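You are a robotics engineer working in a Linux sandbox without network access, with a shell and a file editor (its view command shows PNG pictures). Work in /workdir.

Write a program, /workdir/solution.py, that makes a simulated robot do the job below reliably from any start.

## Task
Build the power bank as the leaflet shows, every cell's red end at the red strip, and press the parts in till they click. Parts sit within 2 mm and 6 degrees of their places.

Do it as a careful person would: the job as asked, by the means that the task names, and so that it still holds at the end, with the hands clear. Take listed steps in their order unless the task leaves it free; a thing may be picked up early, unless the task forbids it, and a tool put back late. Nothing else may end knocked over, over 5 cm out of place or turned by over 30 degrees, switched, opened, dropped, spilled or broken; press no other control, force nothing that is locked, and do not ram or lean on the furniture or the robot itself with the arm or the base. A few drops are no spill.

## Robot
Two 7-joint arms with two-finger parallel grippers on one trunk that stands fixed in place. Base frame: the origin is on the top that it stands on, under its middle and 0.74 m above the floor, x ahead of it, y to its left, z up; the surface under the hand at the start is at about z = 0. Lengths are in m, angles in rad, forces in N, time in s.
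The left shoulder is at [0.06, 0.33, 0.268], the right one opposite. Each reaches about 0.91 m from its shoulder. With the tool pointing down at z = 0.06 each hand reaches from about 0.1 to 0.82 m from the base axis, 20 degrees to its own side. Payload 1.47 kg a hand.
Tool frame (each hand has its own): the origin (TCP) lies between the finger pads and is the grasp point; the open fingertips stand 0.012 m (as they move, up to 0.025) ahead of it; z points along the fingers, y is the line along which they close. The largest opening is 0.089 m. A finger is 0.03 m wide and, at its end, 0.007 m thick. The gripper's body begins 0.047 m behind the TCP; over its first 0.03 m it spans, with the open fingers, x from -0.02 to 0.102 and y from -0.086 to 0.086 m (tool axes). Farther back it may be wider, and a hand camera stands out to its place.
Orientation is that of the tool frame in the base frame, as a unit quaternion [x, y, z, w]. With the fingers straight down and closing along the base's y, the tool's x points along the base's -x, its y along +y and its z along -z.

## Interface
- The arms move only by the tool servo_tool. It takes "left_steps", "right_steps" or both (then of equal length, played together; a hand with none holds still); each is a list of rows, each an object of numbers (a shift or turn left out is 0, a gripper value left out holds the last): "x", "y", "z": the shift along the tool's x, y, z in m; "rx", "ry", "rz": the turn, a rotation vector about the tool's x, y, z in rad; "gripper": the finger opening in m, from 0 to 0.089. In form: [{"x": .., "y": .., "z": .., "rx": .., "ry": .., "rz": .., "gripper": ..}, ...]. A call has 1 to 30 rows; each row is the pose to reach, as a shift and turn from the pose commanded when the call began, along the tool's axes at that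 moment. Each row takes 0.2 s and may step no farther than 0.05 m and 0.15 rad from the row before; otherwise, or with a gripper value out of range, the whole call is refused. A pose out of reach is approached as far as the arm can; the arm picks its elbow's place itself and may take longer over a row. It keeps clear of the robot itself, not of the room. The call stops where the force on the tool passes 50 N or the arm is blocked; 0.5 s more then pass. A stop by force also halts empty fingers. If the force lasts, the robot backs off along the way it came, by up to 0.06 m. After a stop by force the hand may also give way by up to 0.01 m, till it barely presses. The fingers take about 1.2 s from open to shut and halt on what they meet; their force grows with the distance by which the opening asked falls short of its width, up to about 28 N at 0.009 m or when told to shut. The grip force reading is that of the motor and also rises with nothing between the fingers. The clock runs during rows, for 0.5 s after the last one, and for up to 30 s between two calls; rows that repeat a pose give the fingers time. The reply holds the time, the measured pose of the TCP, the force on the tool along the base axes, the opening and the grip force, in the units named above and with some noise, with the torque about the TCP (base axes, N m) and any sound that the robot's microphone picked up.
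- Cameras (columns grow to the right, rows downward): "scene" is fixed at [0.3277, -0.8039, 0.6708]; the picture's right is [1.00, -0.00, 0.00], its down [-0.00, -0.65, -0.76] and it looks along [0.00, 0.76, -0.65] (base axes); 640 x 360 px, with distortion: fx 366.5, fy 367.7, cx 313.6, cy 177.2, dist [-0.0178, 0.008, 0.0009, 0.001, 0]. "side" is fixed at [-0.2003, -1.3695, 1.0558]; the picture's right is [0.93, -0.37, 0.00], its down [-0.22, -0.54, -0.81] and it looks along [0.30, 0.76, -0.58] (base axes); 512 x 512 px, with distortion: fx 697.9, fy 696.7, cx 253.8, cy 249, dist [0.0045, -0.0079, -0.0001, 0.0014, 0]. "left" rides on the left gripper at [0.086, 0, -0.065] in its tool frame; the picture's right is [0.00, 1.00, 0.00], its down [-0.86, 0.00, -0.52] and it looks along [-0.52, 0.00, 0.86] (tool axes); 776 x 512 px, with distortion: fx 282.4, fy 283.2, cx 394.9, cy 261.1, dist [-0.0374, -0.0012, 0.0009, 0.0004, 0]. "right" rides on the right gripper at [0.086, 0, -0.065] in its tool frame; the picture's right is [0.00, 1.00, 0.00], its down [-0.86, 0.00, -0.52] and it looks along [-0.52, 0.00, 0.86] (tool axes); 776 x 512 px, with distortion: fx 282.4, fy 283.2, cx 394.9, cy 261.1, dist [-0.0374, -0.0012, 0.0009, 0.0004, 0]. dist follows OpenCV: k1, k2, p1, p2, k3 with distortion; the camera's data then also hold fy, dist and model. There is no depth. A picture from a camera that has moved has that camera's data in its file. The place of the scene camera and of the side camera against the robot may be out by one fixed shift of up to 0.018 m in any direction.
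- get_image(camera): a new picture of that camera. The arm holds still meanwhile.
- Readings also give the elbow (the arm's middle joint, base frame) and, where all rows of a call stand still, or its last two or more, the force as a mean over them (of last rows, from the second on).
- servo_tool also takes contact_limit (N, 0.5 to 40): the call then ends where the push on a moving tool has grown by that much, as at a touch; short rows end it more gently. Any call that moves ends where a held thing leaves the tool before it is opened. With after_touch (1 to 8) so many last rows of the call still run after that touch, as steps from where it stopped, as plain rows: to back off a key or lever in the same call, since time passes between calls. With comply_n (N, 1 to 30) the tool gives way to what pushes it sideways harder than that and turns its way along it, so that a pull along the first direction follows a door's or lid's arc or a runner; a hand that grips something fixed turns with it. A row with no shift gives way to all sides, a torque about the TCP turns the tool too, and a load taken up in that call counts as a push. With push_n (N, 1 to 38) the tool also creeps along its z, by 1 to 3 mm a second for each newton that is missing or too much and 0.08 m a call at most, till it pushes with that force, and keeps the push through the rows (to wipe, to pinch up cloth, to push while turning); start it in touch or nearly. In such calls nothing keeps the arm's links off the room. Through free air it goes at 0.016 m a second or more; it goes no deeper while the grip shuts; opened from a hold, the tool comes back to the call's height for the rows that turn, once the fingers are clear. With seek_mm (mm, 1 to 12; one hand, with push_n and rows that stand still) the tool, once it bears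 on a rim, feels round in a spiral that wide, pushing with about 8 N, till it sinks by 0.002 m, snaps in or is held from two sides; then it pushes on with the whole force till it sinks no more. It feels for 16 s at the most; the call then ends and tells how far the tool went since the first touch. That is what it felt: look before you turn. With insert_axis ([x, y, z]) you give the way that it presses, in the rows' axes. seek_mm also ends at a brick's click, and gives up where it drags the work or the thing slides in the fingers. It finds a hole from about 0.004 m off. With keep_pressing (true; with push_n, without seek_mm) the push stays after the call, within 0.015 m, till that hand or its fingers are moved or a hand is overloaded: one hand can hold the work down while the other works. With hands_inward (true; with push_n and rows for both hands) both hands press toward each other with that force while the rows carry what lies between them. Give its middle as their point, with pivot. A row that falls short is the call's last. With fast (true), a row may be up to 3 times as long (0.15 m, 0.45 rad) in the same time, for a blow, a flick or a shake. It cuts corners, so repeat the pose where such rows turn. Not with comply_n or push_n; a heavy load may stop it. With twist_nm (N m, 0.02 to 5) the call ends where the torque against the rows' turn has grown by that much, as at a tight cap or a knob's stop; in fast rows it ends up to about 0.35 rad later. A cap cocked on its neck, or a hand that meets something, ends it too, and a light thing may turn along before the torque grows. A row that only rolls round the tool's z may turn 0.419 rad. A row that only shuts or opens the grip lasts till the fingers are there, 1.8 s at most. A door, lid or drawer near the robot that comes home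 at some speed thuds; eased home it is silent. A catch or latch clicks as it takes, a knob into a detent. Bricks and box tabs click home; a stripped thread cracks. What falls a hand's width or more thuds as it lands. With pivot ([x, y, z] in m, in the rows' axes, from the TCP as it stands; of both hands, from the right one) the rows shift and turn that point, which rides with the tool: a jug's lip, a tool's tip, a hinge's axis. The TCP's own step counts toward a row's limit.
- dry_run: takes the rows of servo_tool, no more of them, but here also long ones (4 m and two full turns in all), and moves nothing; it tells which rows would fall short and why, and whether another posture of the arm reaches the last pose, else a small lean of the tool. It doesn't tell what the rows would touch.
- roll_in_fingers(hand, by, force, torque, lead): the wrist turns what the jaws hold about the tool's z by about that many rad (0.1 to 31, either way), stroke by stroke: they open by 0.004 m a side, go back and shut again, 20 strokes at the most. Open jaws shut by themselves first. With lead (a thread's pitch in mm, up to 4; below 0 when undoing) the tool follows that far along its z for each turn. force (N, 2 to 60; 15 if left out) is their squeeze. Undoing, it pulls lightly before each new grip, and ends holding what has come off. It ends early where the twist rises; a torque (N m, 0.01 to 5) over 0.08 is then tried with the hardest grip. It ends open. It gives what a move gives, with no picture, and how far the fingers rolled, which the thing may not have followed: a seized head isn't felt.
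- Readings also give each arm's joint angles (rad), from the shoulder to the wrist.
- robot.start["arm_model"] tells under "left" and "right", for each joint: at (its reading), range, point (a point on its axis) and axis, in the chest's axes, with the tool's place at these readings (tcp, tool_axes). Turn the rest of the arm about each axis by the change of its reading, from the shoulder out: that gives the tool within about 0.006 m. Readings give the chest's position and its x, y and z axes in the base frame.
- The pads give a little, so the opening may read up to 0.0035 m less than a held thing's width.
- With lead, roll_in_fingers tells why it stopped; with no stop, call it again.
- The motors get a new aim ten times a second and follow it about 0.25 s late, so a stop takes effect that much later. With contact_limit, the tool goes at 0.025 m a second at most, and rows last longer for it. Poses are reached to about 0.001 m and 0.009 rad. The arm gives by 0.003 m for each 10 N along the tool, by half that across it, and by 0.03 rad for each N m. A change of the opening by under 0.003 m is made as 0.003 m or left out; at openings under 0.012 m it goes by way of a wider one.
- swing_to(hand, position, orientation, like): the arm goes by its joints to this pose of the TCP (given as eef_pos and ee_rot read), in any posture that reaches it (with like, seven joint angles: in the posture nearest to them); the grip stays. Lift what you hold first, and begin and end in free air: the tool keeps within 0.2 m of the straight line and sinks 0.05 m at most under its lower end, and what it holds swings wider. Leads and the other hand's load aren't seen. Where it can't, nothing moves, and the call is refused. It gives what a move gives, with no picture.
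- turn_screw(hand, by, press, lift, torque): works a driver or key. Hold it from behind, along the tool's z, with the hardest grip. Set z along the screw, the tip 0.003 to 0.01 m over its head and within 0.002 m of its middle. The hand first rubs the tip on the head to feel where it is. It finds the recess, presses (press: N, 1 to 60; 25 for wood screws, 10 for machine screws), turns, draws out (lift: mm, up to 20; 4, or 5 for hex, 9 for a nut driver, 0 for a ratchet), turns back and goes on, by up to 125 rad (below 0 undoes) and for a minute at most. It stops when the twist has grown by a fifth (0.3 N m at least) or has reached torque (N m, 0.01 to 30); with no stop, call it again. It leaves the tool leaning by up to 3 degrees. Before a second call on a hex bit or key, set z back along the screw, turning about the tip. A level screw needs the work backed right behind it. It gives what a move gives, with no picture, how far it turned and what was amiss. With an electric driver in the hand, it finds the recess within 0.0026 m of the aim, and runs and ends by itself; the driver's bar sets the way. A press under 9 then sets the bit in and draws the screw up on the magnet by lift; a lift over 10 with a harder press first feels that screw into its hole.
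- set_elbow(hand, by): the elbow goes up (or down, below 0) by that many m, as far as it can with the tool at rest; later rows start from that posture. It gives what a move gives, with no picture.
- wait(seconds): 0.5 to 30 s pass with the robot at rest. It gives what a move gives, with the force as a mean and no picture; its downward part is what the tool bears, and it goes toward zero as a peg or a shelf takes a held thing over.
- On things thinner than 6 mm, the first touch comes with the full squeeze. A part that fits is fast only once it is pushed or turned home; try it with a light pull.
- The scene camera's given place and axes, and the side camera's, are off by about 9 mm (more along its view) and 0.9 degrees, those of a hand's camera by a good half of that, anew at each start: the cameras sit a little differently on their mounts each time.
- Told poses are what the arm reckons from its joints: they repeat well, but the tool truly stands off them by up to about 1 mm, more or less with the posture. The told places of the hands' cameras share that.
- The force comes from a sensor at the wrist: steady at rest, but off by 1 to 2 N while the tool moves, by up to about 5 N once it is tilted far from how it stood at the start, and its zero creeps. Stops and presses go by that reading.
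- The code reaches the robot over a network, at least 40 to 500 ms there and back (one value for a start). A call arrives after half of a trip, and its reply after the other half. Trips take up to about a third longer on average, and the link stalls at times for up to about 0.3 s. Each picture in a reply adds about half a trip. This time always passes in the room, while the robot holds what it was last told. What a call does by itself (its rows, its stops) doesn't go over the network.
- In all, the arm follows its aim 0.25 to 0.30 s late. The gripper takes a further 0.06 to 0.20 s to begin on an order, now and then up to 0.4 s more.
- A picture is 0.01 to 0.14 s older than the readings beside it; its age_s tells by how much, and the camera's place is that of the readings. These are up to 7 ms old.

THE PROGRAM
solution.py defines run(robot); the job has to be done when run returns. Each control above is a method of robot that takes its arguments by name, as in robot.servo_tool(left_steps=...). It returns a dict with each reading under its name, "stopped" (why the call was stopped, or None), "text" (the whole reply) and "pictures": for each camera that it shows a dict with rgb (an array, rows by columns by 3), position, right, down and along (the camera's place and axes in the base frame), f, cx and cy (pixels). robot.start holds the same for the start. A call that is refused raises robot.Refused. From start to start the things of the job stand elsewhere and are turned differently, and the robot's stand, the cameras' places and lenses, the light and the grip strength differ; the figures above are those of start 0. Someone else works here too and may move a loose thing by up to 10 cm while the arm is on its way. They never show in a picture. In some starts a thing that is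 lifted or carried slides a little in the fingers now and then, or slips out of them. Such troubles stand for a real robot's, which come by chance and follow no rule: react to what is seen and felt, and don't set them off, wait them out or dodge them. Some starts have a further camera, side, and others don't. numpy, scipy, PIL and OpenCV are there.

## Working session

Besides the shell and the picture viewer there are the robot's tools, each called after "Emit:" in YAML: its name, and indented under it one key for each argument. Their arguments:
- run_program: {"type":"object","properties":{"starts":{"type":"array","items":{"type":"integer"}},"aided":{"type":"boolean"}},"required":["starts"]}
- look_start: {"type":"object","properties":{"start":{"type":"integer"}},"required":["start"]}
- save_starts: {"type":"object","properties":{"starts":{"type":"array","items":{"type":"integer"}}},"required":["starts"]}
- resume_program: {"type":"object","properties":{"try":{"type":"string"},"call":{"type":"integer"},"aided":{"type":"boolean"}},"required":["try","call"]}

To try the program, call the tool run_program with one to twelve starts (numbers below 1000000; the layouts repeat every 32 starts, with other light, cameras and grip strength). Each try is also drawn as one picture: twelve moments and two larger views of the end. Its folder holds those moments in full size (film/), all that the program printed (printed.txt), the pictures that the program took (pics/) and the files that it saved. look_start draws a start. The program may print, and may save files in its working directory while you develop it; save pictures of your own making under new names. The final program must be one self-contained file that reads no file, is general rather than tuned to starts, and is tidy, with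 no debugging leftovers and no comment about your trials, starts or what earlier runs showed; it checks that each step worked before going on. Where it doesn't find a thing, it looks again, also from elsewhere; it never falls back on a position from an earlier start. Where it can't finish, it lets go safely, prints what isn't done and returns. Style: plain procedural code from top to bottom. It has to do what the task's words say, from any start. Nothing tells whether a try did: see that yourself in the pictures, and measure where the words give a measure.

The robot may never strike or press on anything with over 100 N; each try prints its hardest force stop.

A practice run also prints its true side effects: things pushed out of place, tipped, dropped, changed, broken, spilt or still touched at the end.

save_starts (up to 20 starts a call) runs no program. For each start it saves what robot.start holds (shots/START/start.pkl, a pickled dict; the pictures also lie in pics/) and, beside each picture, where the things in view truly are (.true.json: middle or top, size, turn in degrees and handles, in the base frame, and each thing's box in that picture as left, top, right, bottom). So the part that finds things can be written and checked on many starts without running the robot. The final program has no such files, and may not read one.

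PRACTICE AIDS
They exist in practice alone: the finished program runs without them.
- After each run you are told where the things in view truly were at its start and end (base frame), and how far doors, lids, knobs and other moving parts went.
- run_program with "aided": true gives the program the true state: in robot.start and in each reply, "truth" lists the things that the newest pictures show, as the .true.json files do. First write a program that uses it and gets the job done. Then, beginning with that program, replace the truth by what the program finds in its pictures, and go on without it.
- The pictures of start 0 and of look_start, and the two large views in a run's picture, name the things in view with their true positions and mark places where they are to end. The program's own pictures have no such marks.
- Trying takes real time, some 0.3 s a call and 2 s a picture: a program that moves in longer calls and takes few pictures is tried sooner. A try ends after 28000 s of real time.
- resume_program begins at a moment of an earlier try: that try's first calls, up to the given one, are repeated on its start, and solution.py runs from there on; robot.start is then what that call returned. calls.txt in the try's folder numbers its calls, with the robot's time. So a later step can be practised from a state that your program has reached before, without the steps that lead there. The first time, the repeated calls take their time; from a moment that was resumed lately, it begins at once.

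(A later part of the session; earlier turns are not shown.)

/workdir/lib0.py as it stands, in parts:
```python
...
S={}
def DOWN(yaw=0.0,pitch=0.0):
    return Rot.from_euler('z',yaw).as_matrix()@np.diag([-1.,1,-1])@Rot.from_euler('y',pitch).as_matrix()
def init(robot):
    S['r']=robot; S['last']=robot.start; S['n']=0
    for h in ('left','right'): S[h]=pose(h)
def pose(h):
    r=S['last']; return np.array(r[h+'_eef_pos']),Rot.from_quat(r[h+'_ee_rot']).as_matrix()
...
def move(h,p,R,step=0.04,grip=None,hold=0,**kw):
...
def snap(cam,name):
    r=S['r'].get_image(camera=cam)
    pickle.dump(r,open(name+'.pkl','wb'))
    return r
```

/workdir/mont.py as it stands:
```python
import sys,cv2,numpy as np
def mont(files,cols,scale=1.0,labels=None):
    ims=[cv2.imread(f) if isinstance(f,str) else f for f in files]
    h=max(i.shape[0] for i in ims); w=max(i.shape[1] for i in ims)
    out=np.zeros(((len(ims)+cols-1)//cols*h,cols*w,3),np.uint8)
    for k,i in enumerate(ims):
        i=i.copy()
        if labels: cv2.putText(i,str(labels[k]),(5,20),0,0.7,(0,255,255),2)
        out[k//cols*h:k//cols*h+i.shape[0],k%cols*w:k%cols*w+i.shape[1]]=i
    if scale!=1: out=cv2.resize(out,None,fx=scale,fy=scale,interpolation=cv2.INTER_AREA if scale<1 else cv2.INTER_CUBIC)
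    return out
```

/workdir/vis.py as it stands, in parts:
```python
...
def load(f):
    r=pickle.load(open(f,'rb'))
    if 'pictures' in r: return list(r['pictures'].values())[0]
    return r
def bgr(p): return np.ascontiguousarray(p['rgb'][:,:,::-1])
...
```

View /workdir/v/a.jpg

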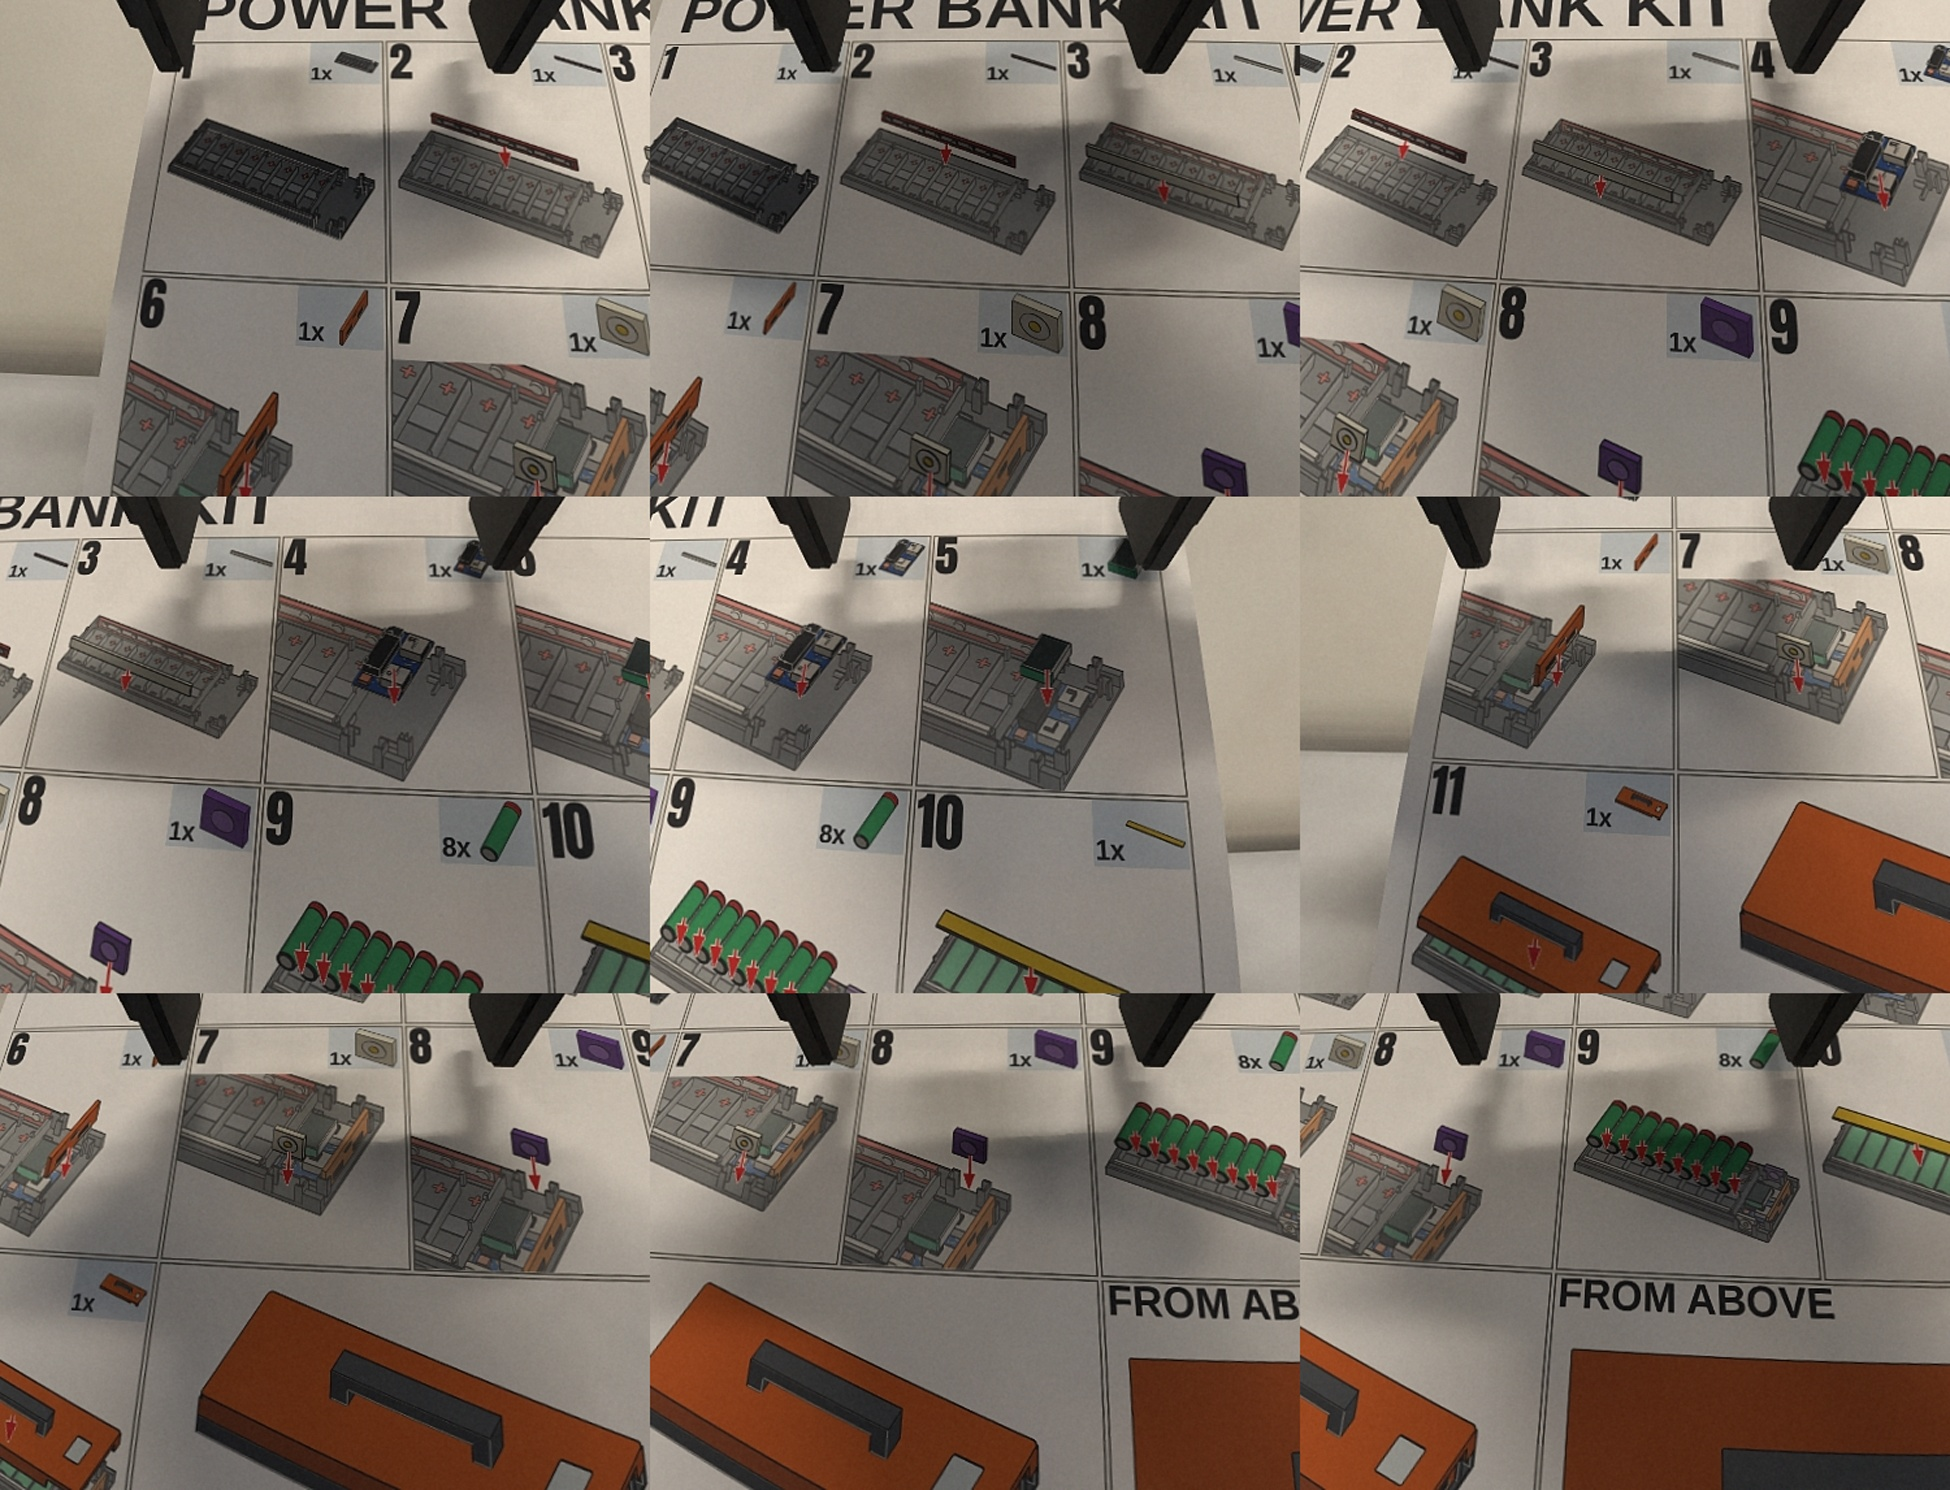

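```bash
cd /workdir; python3 -c "
from vis import *
d='runs/005_start7/'
def g(n,x,y,w=160,h=150):
    i=bgr(load(d+'l%d.pkl'%n))[::-1,::-1][130:,140:640]
    i=i[int(y/1.3):int(y/1.3)+h,int(x/1.3):int(x/1.3)+w]
    return (255*np.clip(i/190,0,1)**0.7).astype(np.uint8)
cv2.imwrite('v/a.jpg',mont([g(1,275,95),g(0,275,100),g(5,130,90),g(6,195,70),g(7,190,100),g(4,175,90)],3,4))
cv2.imwrite('v/b.jpg',mont([(255*(bgr(load(d+'t%d.pkl'%n))[60:400,120:680]/255)**0.55).astype(np.uint8) for n in [0,1,2,4,7,10]],2,1.7))
"
```

```text
(no output)
```

View /workdir/v/a.jpg

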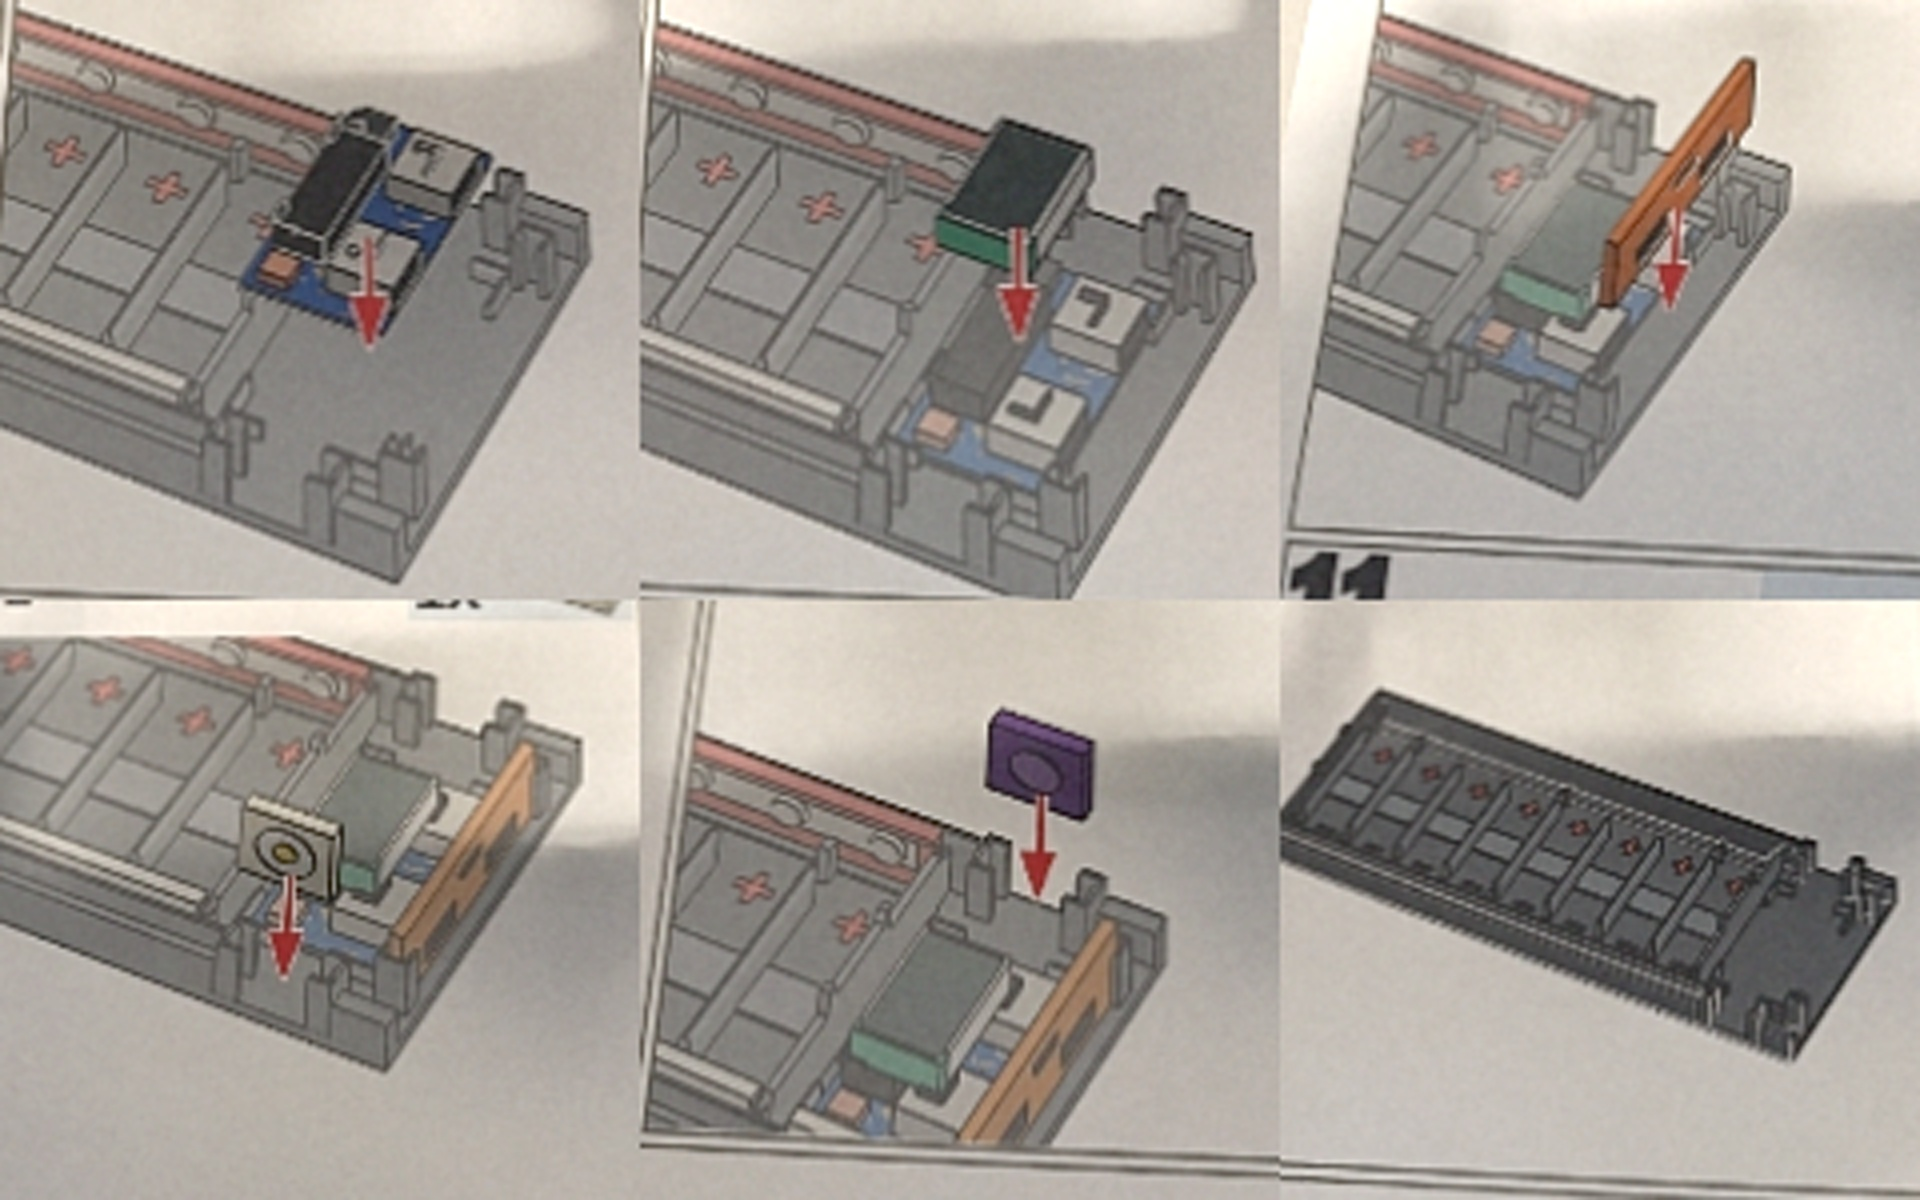

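View /workdir/v/b.jpg

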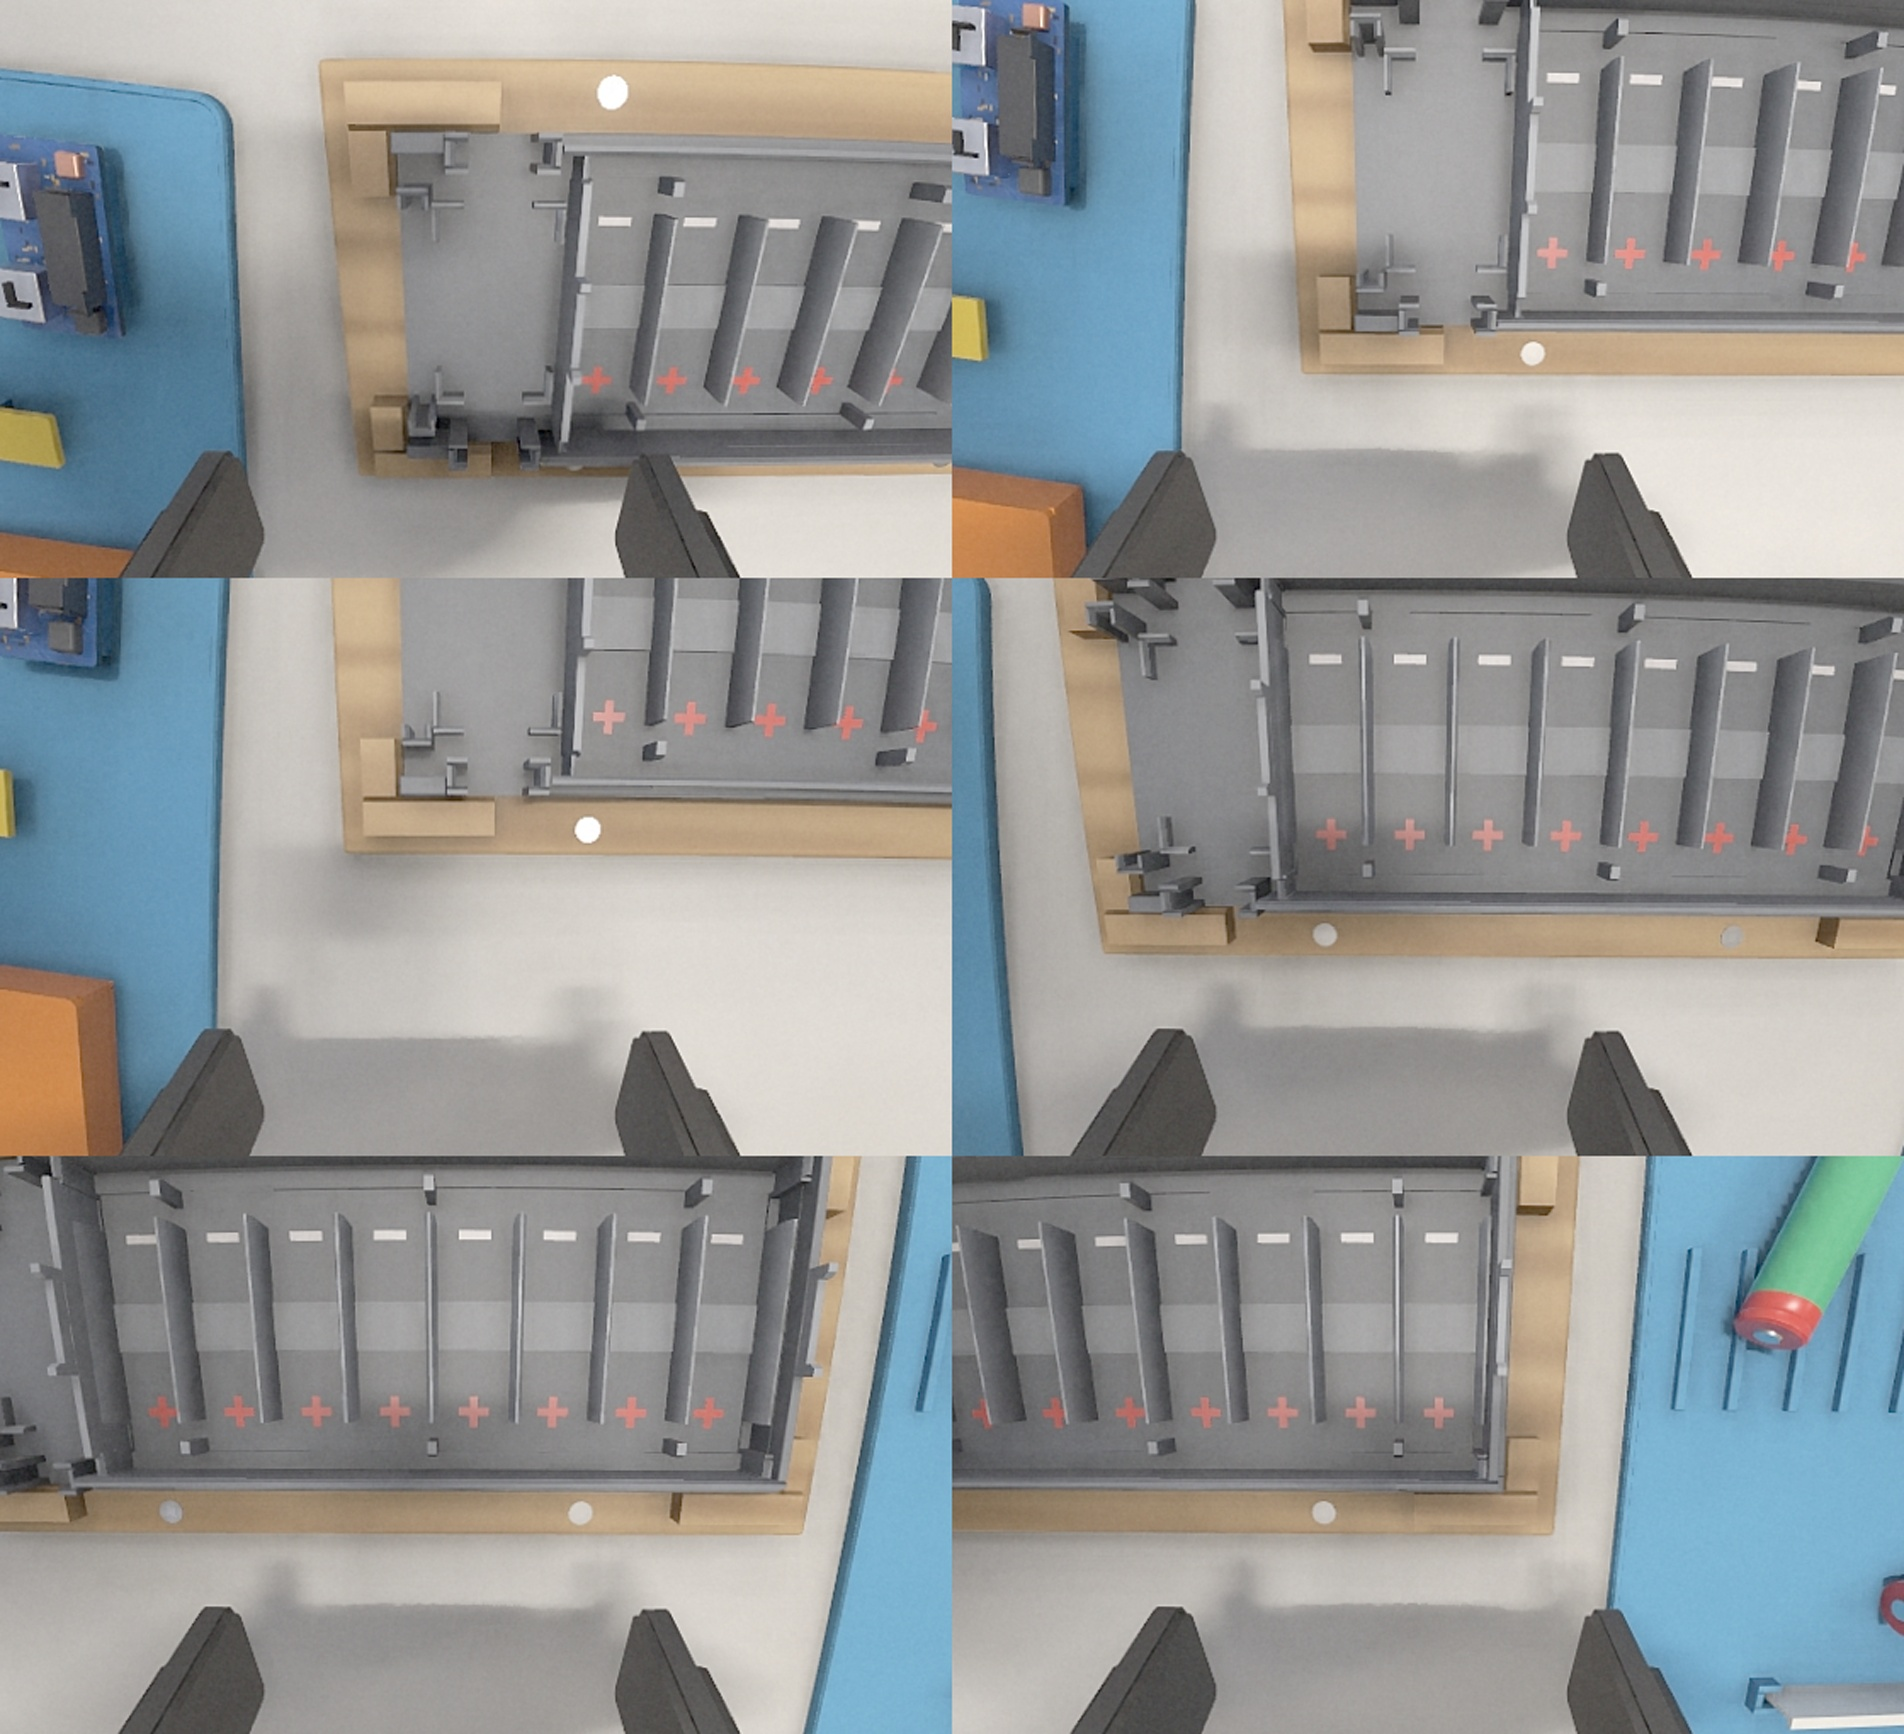

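```bash
cd /workdir; python3 - <<'E'
import pickle,numpy as np
from scipy.spatial.transform import Rotation as Rot
np.set_printoptions(precision=4,suppress=True,linewidth=200)
for s in list(range(0,32,2)):
    d=pickle.load(open(f'shots/{s}/start.pkl','rb'))
    for h in ['left','right']:
        p=d['pictures'][h]; R=Rot.from_quat(d[h+'_ee_rot']).as_matrix()
        print(s,h[0],R.T@(p['position']-d[h+'_eef_pos']),R.T@p['along'],p['f'],p['fy'],p['cx'],p['cy'],p['dist'][:2],p['rgb'].shape[:2], np.round(d[h+'_joint angles'],1))
E
```

```text
0 l [ 0.0874  0.     -0.0645] [-0.5176  0.0013  0.8556] 282.4 283.2 394.9 261.1 [-0.0374 -0.0012] (512, 776) [ 1.1 -0.8 -0.6  2.2 -0.4  1.6 -2.5]
0 r [ 0.0857  0.0004 -0.0646] [-0.5173  0.0008  0.8558] 282.4 283.2 394.9 261.1 [-0.0374 -0.0012] (512, 776) [ 0.7 -0.2 -0.   2.1 -0.   1.3 -2.5]
2 l [ 0.0862  0.0006 -0.0645] [-0.5161 -0.001   0.8565] 282.4 283.2 394.9 261.1 [-0.0374 -0.0012] (512, 776) [ 1.3 -0.4 -1.   2.1 -0.4  1.3 -2.6]
2 r [ 0.0861 -0.0008 -0.0651] [-0.516  -0.0002  0.8566] 282.4 283.2 394.9 261.1 [-0.0374 -0.0012] (512, 776) [ 0.7 -0.1 -0.2  2.1 -0.   1.2 -2.6]
4 l [ 0.0856 -0.0006 -0.0646] [-0.5179  0.0013  0.8554] 282.4 283.2 394.9 261.1 [-0.0374 -0.0012] (512, 776) [ 1.3 -0.4 -0.8  2.2 -0.3  1.2 -2.5]
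4 r [ 0.087   0.0004 -0.0649] [-0.5179  0.0002  0.8554] 282.4 283.2 394.9 261.1 [-0.0374 -0.0012] (512, 776) [ 0.8 -0.3 -0.2  2.1 -0.1  1.3 -2.5]
6 l [ 0.0873  0.0004 -0.0648] [-0.5166  0.0007  0.8562] 282.4 283.2 394.9 261.1 [-0.0374 -0.0012] (512, 776) [-0.9 -0.4  0.3  2.1  0.1  1.4  2.4]
6 r [ 0.0858 -0.0004 -0.065 ] [-0.5167  0.0001  0.8562] 282.4 283.2 394.9 261.1 [-0.0374 -0.0012] (512, 776) [ 0.8  0.1  0.1  1.8 -0.   1.3 -2.3]
8 l [ 0.0863 -0.0009 -0.0645] [-0.517  -0.0001  0.856 ] 282.4 283.2 394.9 261.1 [-0.0374 -0.0012] (512, 776) [ 0.3  0.3  0.4  1.6 -0.1  1.3 -2.4]
8 r [ 0.0867  0.0005 -0.0651] [-0.517   0.0009  0.856 ] 282.4 283.2 394.9 261.1 [-0.0374 -0.0012] (512, 776) [-1.5 -0.3 -0.   2.  -0.   1.4  1.6]
10 l [ 0.0858 -0.0006 -0.0646] [-0.5171  0.0002  0.8559] 282.4 283.2 394.9 261.1 [-0.0374 -0.0012] (512, 776) [-1.5 -0.3 -0.   2.1 -0.   1.3  1.6]
10 r [ 0.087   0.0002 -0.065 ] [-0.5169 -0.0001  0.8561] 282.4 283.2 394.9 261.1 [-0.0374 -0.0012] (512, 776) [ 0.9  0.1 -0.1  1.6  0.   1.4 -2.3]
12 l [ 0.0869 -0.0005 -0.0646] [-0.5171  0.0018  0.8559] 282.4 283.2 394.9 261.1 [-0.0374 -0.0012] (512, 776) [ 1.5 -0.7 -0.8  2.1 -0.5  1.5 -2.4]
12 r [ 0.0846  0.0006 -0.0624] [-0.5174  0.      0.8558] 282.4 283.2 394.9 261.1 [-0.0374 -0.0012] (512, 776) [ 1.  -0.3 -0.3  2.1 -0.1  1.4 -2.4]
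14 l [ 0.087  -0.0006 -0.0647] [-0.5171  0.0021  0.856 ] 282.4 283.2 394.9 261.1 [-0.0374 -0.0012] (512, 776) [ 0.8  0.1  0.1  1.8 -0.   1.3 -2.3]
14 r [ 0.0861  0.0006 -0.065 ] [-0.5163  0.0005  0.8564] 282.4 283.2 394.9 261.1 [-0.0374 -0.0012] (512, 776) [-1.4 -0.3 -0.1  2.  -0.   1.4  1.6]
16 l [ 0.0861 -0.0011 -0.0648] [-0.5163  0.0012  0.8564] 282.4 283.2 394.9 261.1 [-0.0374 -0.0012] (512, 776) [ 1.1 -0.4 -0.4  2.2 -0.2  1.4 -2.4]
16 r [ 0.0865  0.0003 -0.0652] [-0.5158  0.0021  0.8566] 282.4 283.2 394.9 261.1 [-0.0374 -0.0012] (512, 776) [ 1.3 -0.7 -0.8  2.2 -0.5  1.5 -2.4]
18 l [ 0.086  -0.0005 -0.0648] [-0.5174 -0.0008  0.8558] 282.4 283.2 394.9 261.1 [-0.0374 -0.0012] (512, 776) [ 0.9 -0.1 -0.4  2.1 -0.1  1.2 -2.6]
18 r [ 0.0868  0.0003 -0.0651] [-0.5175  0.0003  0.8557] 282.4 283.2 394.9 261.1 [-0.0374 -0.0012] (512, 776) [ 1.4 -0.6 -0.8  2.2 -0.4  1.5 -2.4]
20 l [ 0.0873 -0.0002 -0.0646] [-0.5175  0.0002  0.8557] 282.4 283.2 394.9 261.1 [-0.0374 -0.0012] (512, 776) [ 0.8  0.1  0.1  1.6 -0.   1.5 -2.3]
20 r [ 0.0855  0.0004 -0.065 ] [-0.5171 -0.0005  0.8559] 282.4 283.2 394.9 261.1 [-0.0374 -0.0012] (512, 776) [-1.4 -0.3 -0.1  2.  -0.   1.4  1.6]
22 l [ 0.086   0.0008 -0.0647] [-0.5178  0.0007  0.8554] 282.4 283.2 394.9 261.1 [-0.0374 -0.0012] (512, 776) [ 0.5  0.4  0.2  1.4 -0.1  1.3 -2.4]
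22 r [ 0.0862 -0.0006 -0.065 ] [-0.5168  0.0008  0.8561] 282.4 283.2 394.9 261.1 [-0.0374 -0.0012] (512, 776) [-1.5 -0.3 -0.   1.9 -0.   1.5  1.7]
24 l [ 0.087   0.0007 -0.0647] [-0.5178 -0.0025  0.8555] 282.4 283.2 394.9 261.1 [-0.0374 -0.0012] (512, 776) [-1.5 -0.2 -0.   2.2 -0.   1.2  1.6]
24 r [ 0.0857 -0.0004 -0.0651] [-0.5179 -0.0012  0.8554] 282.4 283.2 394.9 261.1 [-0.0374 -0.0012] (512, 776) [ 0.8  0.1  0.1  1.7 -0.   1.3 -2.3]
26 l [ 0.087  -0.0006 -0.0648] [-0.5166  0.0005  0.8562] 282.4 283.2 394.9 261.1 [-0.0374 -0.0012] (512, 776) [ 1.  -0.7 -0.8  2.3 -0.5  1.5 -2.7]
26 r [ 0.0862  0.0005 -0.0647] [-0.5166  0.0001  0.8562] 282.4 283.2 394.9 261.1 [-0.0374 -0.0012] (512, 776) [ 0.8 -0.3 -0.1  2.1 -0.   1.4 -2.5]
28 l [ 0.0854 -0.0007 -0.0648] [-0.5157  0.0008  0.8567] 282.4 283.2 394.9 261.1 [-0.0374 -0.0012] (512, 776) [ 0.5  0.2  0.2  1.6 -0.   1.4 -2.4]
28 r [ 0.0868  0.0006 -0.0648] [-0.5158  0.0017  0.8567] 282.4 283.2 394.9 261.1 [-0.0374 -0.0012] (512, 776) [ 1.2 -0.9 -0.7  2.2 -0.5  1.6 -2.4]
30 l [ 0.0869  0.0002 -0.0648] [-0.5165 -0.0009  0.8563] 282.4 283.2 394.9 261.1 [-0.0374 -0.0012] (512, 776) [ 1.1 -0.5 -0.4  2.2 -0.2  1.4 -2.4]
30 r [ 0.0858 -0.0001 -0.065 ] [-0.517  0.     0.856] 282.4 283.2 394.9 261.1 [-0.0374 -0.0012] (512, 776) [ 1.  -0.5 -0.4  2.1 -0.2  1.5 -2.4]
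```

```bash
cd /workdir; python3 - <<'E'
from vis import *
import re
from scipy.spatial.transform import Rotation as Rot
np.set_printoptions(precision=4,suppress=True,linewidth=200)
d='runs/005_start7/'
L=[l for l in open(d+'printed.txt') if l.startswith('move right')]
def nums(s): return np.array([float(x) for x in s.split()])
P=[]
for l in L:
    a=re.findall(r'\[([^\]]*)\]',l); P.append(nums(a[0])+nums(a[1])/1000)
names=[None,'w']+['l%d'%i for i in range(10)]+[None,None]+['t%d'%i for i in range(12)]
a=np.arcsin(0.517)
M=np.array([[0,1,0],[-np.cos(a),0,-np.sin(a)],[-np.sin(a),0,np.cos(a)]])
for n,p in zip(names,P):
    if n:
        c=load(d+n+'.pkl'); C=np.array([c['right'],c['down'],c['along']]); R=C.T@M
        print(n,R.T@(c['position']-p),c['position']-p-R@[0.0863,0,-0.065],c['age_s'])
E
```

```text
w [ 0.0858 -0.0007 -0.0654] [ 0.0003 -0.0007  0.0006] 0.092
l0 [ 0.0858 -0.0014 -0.0644] [ 0.0008 -0.0014 -0.0001] 0.084
l1 [ 0.0867 -0.     -0.0653] [-0.0005 -0.     -0.0001] 0.088
l2 [ 0.0868 -0.0006 -0.0648] [-0.0002 -0.0006 -0.0005] 0.079
l3 [ 0.0868 -0.0003 -0.0649] [-0.0003 -0.0003 -0.0004] 0.083
l4 [ 0.0873 -0.0005 -0.0643] [-0.0002 -0.0005 -0.0012] 0.098
l5 [ 0.0855 -0.0007 -0.0651] [ 0.0005 -0.0008  0.0007] 0.105
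l6 [ 0.0861 -0.001  -0.0651] [ 0.0001 -0.001   0.0002] 0.086
l7 [ 0.086  -0.0008 -0.065 ] [ 0.0002 -0.0008  0.0002] 0.077
l8 [ 0.0861 -0.001  -0.0648] [ 0.0003 -0.0011  0.    ] 0.105
l9 [ 0.0859 -0.0014 -0.0647] [ 0.0005 -0.0014  0.0001] 0.086
t0 [ 0.0863 -0.0011 -0.0649] [ 0.     -0.0011 -0.0001] 0.086
t1 [ 0.0864 -0.001  -0.0646] [-0.0002 -0.001  -0.0004] 0.087
t2 [ 0.0859 -0.0008 -0.0653] [ 0.0004 -0.0008  0.0002] 0.096
t3 [ 0.0862 -0.0007 -0.0649] [ 0.0001 -0.0007 -0.0002] 0.1
t4 [ 0.0857 -0.001  -0.0646] [ 0.0004 -0.001  -0.0006] 0.105
t5 [ 0.086  -0.001  -0.0652] [ 0.0004 -0.001   0.0001] 0.08
t6 [ 0.0862 -0.0009 -0.0654] [ 0.0001 -0.0009  0.0003] 0.084
t7 [ 0.0861 -0.0012 -0.0649] [ 0.0001 -0.0012 -0.0001] 0.099
t8 [ 0.0853 -0.0014 -0.0655] [ 0.0011 -0.0015  0.0002] 0.084
t9 [ 0.0866 -0.0005 -0.0648] [-0.0003 -0.0005 -0.0001] 0.102
t10 [ 0.0855 -0.0015 -0.065 ] [ 0.0007 -0.0015 -0.0002] 0.076
t11 [ 0.0858 -0.0016 -0.0654] [ 0.0006 -0.0016  0.0002] 0.102
```

```bash
cd /workdir; cat >> lib0.py <<'E'
a_=np.arcsin(0.517)
MC=np.array([[0,1,0],[-np.cos(a_),0,-np.sin(a_)],[-np.sin(a_),0,np.cos(a_)]])
def camtool(c):
    C=np.array([c['right'],c['down'],c['along']]); R=C.T@MC
    return c['position']-R@[0.0863,0,-0.065],R
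def wait(t=0.5):
    S['last']=S['r'].wait(seconds=t); return S['last']
def extra(r): return [l for l in r['text'].split('\n') if not any(l.startswith(k) for k in ('left','right','chest','clock'))]
E
cat > body.py <<'E'
def run(robot):
    init(robot)
    np.set_printoptions(precision=2,suppress=True)
    move('left',[0.3,0.55,0.3],DOWN())
    h='right'
    for P in ([0.2,-0.1,0.1],[0.2,-0.1,0.05],[0.2003,-0.1,0.05],[0.2006,-0.1,0.05],[0.2006,-0.0995,0.05],[0.2,-0.1,0.05]):
        move(h,P,DOWN())
        for k in range(3):
            if k!=1:
                c=robot.get_image(camera=h)['pictures'][h]; p,R=camtool(c)
                print('   cam',(p-P)*1000,Rot.from_matrix(R@DOWN().T).as_rotvec()*1000)
            wait(); p,R=pose(h); print('   tcp',(p-P)*1000,Rot.from_matrix(R@DOWN().T).as_rotvec()*1000,S['last'][h+'_wrist_force'])
    for g in (0.089,0.06,0.04,0.03,0.02,0.012,0.008,0.0):
        move(h,[0.2,-0.1,0.032],DOWN(),grip=g,hold=4)
        snap(h,'g%02d'%(g*1000))
        r=move(h,[0.2,-0.1,0.005],DOWN(),step=0.001,contact_limit=3)
        print(g,r[h+'_eef_pos'],r[h+'_opening'],r[h+'_wrist_force'],r[h+'_gripper_force'])
        r=wait(); print(g,r[h+'_eef_pos'],r[h+'_opening'],r[h+'_wrist_force'])
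        move(h,[0.2,-0.1,0.04],DOWN())
    move(h,[0.33,-0.03,0.12],DOWN(),grip=0.089)
    k=0
    for yaw,y in ((0,-0.03),(0.7,-0.03),(1.4,-0.0),(-0.7,-0.03),(-1.4,-0.06),(-2.2,-0.06),(-3.0,-0.03)):
        P=np.array([0.325,y,0.09])-DOWN(yaw)[:,0]*0.03
        move(h,P,DOWN(yaw)); wait(); snap(h,'y%d'%k); k+=1
    move(h,[0.33,-0.03,0.12],DOWN(-1.5))
    k=0
    for yaw,x,y in ((-1.57,0.30,-0.27),(-1.57,0.29,-0.32),(-1.57,0.28,-0.48),(-3.0,0.25,-0.24),(-3.0,0.25,-0.35),(-1.57,0.42,-0.3),(0,0.45,-0.33),(0,0.36,-0.25),(0,0.35,-0.4),(1.2,0.42,-0.38),(1.2,0.31,-0.22)):
        move(h,[x,y,0.08],DOWN(yaw)); wait(); snap(h,'p%d'%k); k+=1
    move(h,[0.3,-0.3,0.2],DOWN())
    h='left'
    k=0
    for yaw,x,y in ((0,0.46,0.27),(0,0.50,0.22),(0,0.50,0.33),(-1.57,0.455,0.2),(-3.0,0.42,0.27)):
        move(h,[x,y,0.07],DOWN(yaw)); wait(); snap(h,'s%d'%k); k+=1
E
cat lib0.py body.py > solution.py
```

```text
(no output)
```

Emit:
run_program:
  starts: [7]

```text
start 7: the program ran to its end; ended at 171 s after 149 calls; force stops 0; side effects: none; picture: runs/006_start7/film.png
truly, at the start (base frame, m): red contact strip middle [0.476, 0.271, 0.013], turned -90.0 degrees; white contact strip middle [0.436, 0.271, 0.013], turned -90.0 degrees; orange port plate middle [0.281, -0.428, 0.014], turned -98.0 degrees; white torch lens middle [0.288, -0.323, 0.014], turned -98.0 degrees; purple key panel middle [0.281, -0.374, 0.014], turned -98.0 degrees; green round cell middle [0.212, 0.328, 0.009], turned 63.0 degrees; green round cell middle [0.222, 0.299, 0.011], turned -98.0 degrees; green round cell middle [0.334, 0.295, 0.016], turned -109.0 degrees; green round cell middle [0.397, 0.253, 0.013], turned -172.0 degrees; green round cell middle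 [0.318, 0.253, 0.014], turned 90.0 degrees; green round cell middle [0.292, 0.173, 0.015], turned -116.0 degrees; green round cell middle [0.203, 0.197, 0.009], turned 123.0 degrees; green round cell middle [0.228, 0.065, 0.009], turned -59.0 degrees; blue socket board middle [0.303, -0.219, 0.02], turned -98.0 degrees; charge display middle [0.295, -0.273, 0.014], turned -98.0 degrees; yellow cell bar middle [0.352, -0.327, 0.016], turned -98.0 degrees
truly, at the end (base frame, m): red contact strip middle [0.476, 0.271, 0.013], turned -90.0 degrees; white contact strip middle [0.436, 0.271, 0.013], turned -90.0 degrees; orange port plate middle [0.281, -0.428, 0.014], turned -98.0 degrees; white torch lens middle [0.288, -0.323, 0.014], turned -98.0 degrees; purple key panel middle [0.281, -0.374, 0.014], turned -98.0 degrees; green round cell middle [0.212, 0.328, 0.009], turned 63.0 degrees; green round cell middle [0.222, 0.299, 0.011], turned -98.0 degrees; green round cell middle [0.334, 0.295, 0.016], turned -109.0 degrees; green round cell middle [0.397, 0.253, 0.013], turned -172.0 degrees; green round cell middle [0.318, 0.253, 0.014], turned 90.0 degrees; green round cell middle [0.292, 0.173, 0.015], turned -116.0 degrees; green round cell middle [0.203, 0.197, 0.009], turned 123.0 degrees; green round cell middle [0.228, 0.065, 0.009], turned -59.0 degrees; blue socket board middle [0.303, -0.219, 0.02], turned -98.0 degrees; charge display middle [0.295, -0.273, 0.014], turned -98.0 degrees; yellow cell bar middle [0.352, -0.327, 0.016], turned -98.0 degrees
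  -6.3   0.4] [-0.    0.   -0.46] None pics [] 146.9
clock: 146.9
left_eef_pos: [0.301, 0.5493, 0.3003]
left_ee_rot: [0.0, 1.0, 0.0, 0.0]
left_wrist_force: [0.2, 0.2, -0.1]
left_ft_torque: [-0.04, 0.04, 0.0]
left_opening: 0.0887
left_gripper_force: 0.1
left_joint angles: [0.876, -1.292, -0.841, 2.22, -0.867, 1.922, -2.95]
left_elbow: [-0.0839, 0.564,  ['right_elbow: [0.0861, -0.6001, 0.1459]', 'right hand out of reach, approached as far as the arm can: row 6 (row 6: joint 2, 7 at its end (1 is at the shoulder); short by 0.004 m and 0.07 rad)', "right joints allow a turn about the tool's z of: [6.109, 0.0]", 'chest position: [0.0001, -0.0, 0.2681]', 'chest axes: [[1.0, 0.0001, 0.0], [-0.0001, 1.0, 0.0], [0.0, 0.0, 1.0]]']
move right [ 0.31 -0.22  0.08] err [-0.7 -0.7 -0.3] [-0.  0. -0.] None pics [] 149.9
move right [ 0.3 -0.3  0.2] err [-0.3 -0.3  0. ] [-0.   -0.01  0.  ] None pics [] 153.9
move left [0.46 0.27 0.07] err [0.8 0.3 0.6] [0. 0. 0.] None pics [] 157.4
move left [0.5  0.22 0.07] err [ 0.  -0.4  0.3] [0. 0. 0.] None pics [] 159.7
move left [0.5  0.33 0.07] err [ 0.1 -0.3  0.6] [0. 0. 0.] None pics [] 163.0
move left [0.46 0.2  0.07] err [15.7 43.   0.7] [-0.   -0.    0.53] None pics [] 167.6
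clock: 167.6
left_eef_pos: [0.4707, 0.243, 0.0707]
left_ee_rot: [0.498, 0.867, 0.001, 0.002]
left_wrist_force: [0.5, -0.1, -0.3]
left_ft_torque: [0.02, 0.08, 0.0]
left_opening: 0.0887
left_gripper_force: 0.0
left_joint angles: [1.981, -1.737, -1.374, 2.299, -1.567, 1.826, -3.063]
left_elbow: [0.2232 ['right_joint angles: [-1.742, 1.471, 2.286, 2.691, -0.878, 1.768, -2.089]', 'right_elbow: [0.0499, -0.6209, 0.3312]', "left joints allow a turn about the tool's z of: [0.0, -6.109]", 'chest position: [0.0001, -0.0, 0.2681]', 'chest axes: [[1.0, 0.0, 0.0], [0.0, 1.0, 0.0], [0.0, 0.0, 1.0]]']
move left [0.42 0.27 0.07] err [ 50.6 -27.    0.7] [-0.   -0.    1.96] None pics [] 169.7
clock: 169.7
left_eef_pos: [0.4706, 0.243, 0.0707]
left_ee_rot: [0.498, 0.867, 0.0, 0.001]
left_wrist_force: [0.5, -0.1, -0.3]
left_ft_torque: [0.01, 0.08, 0.0]
left_opening: 0.0887
left_gripper_force: 0.1
left_joint angles: [1.981, -1.737, -1.374, 2.299, -1.567, 1.826, -3.063]
left_elbow: [0.2232,  ['right_joint angles: [-1.742, 1.471, 2.286, 2.691, -0.878, 1.768, -2.089]', 'right_elbow: [0.0499, -0.6209, 0.3312]', "left joints allow a turn about the tool's z of: [0.0, -6.109]", 'chest position: [0.0001, -0.0, 0.2681]', 'chest axes: [[1.0, 0.0, 0.0], [0.0, 1.0, 0.0], [0.0, 0.0, 1.0]]']
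```

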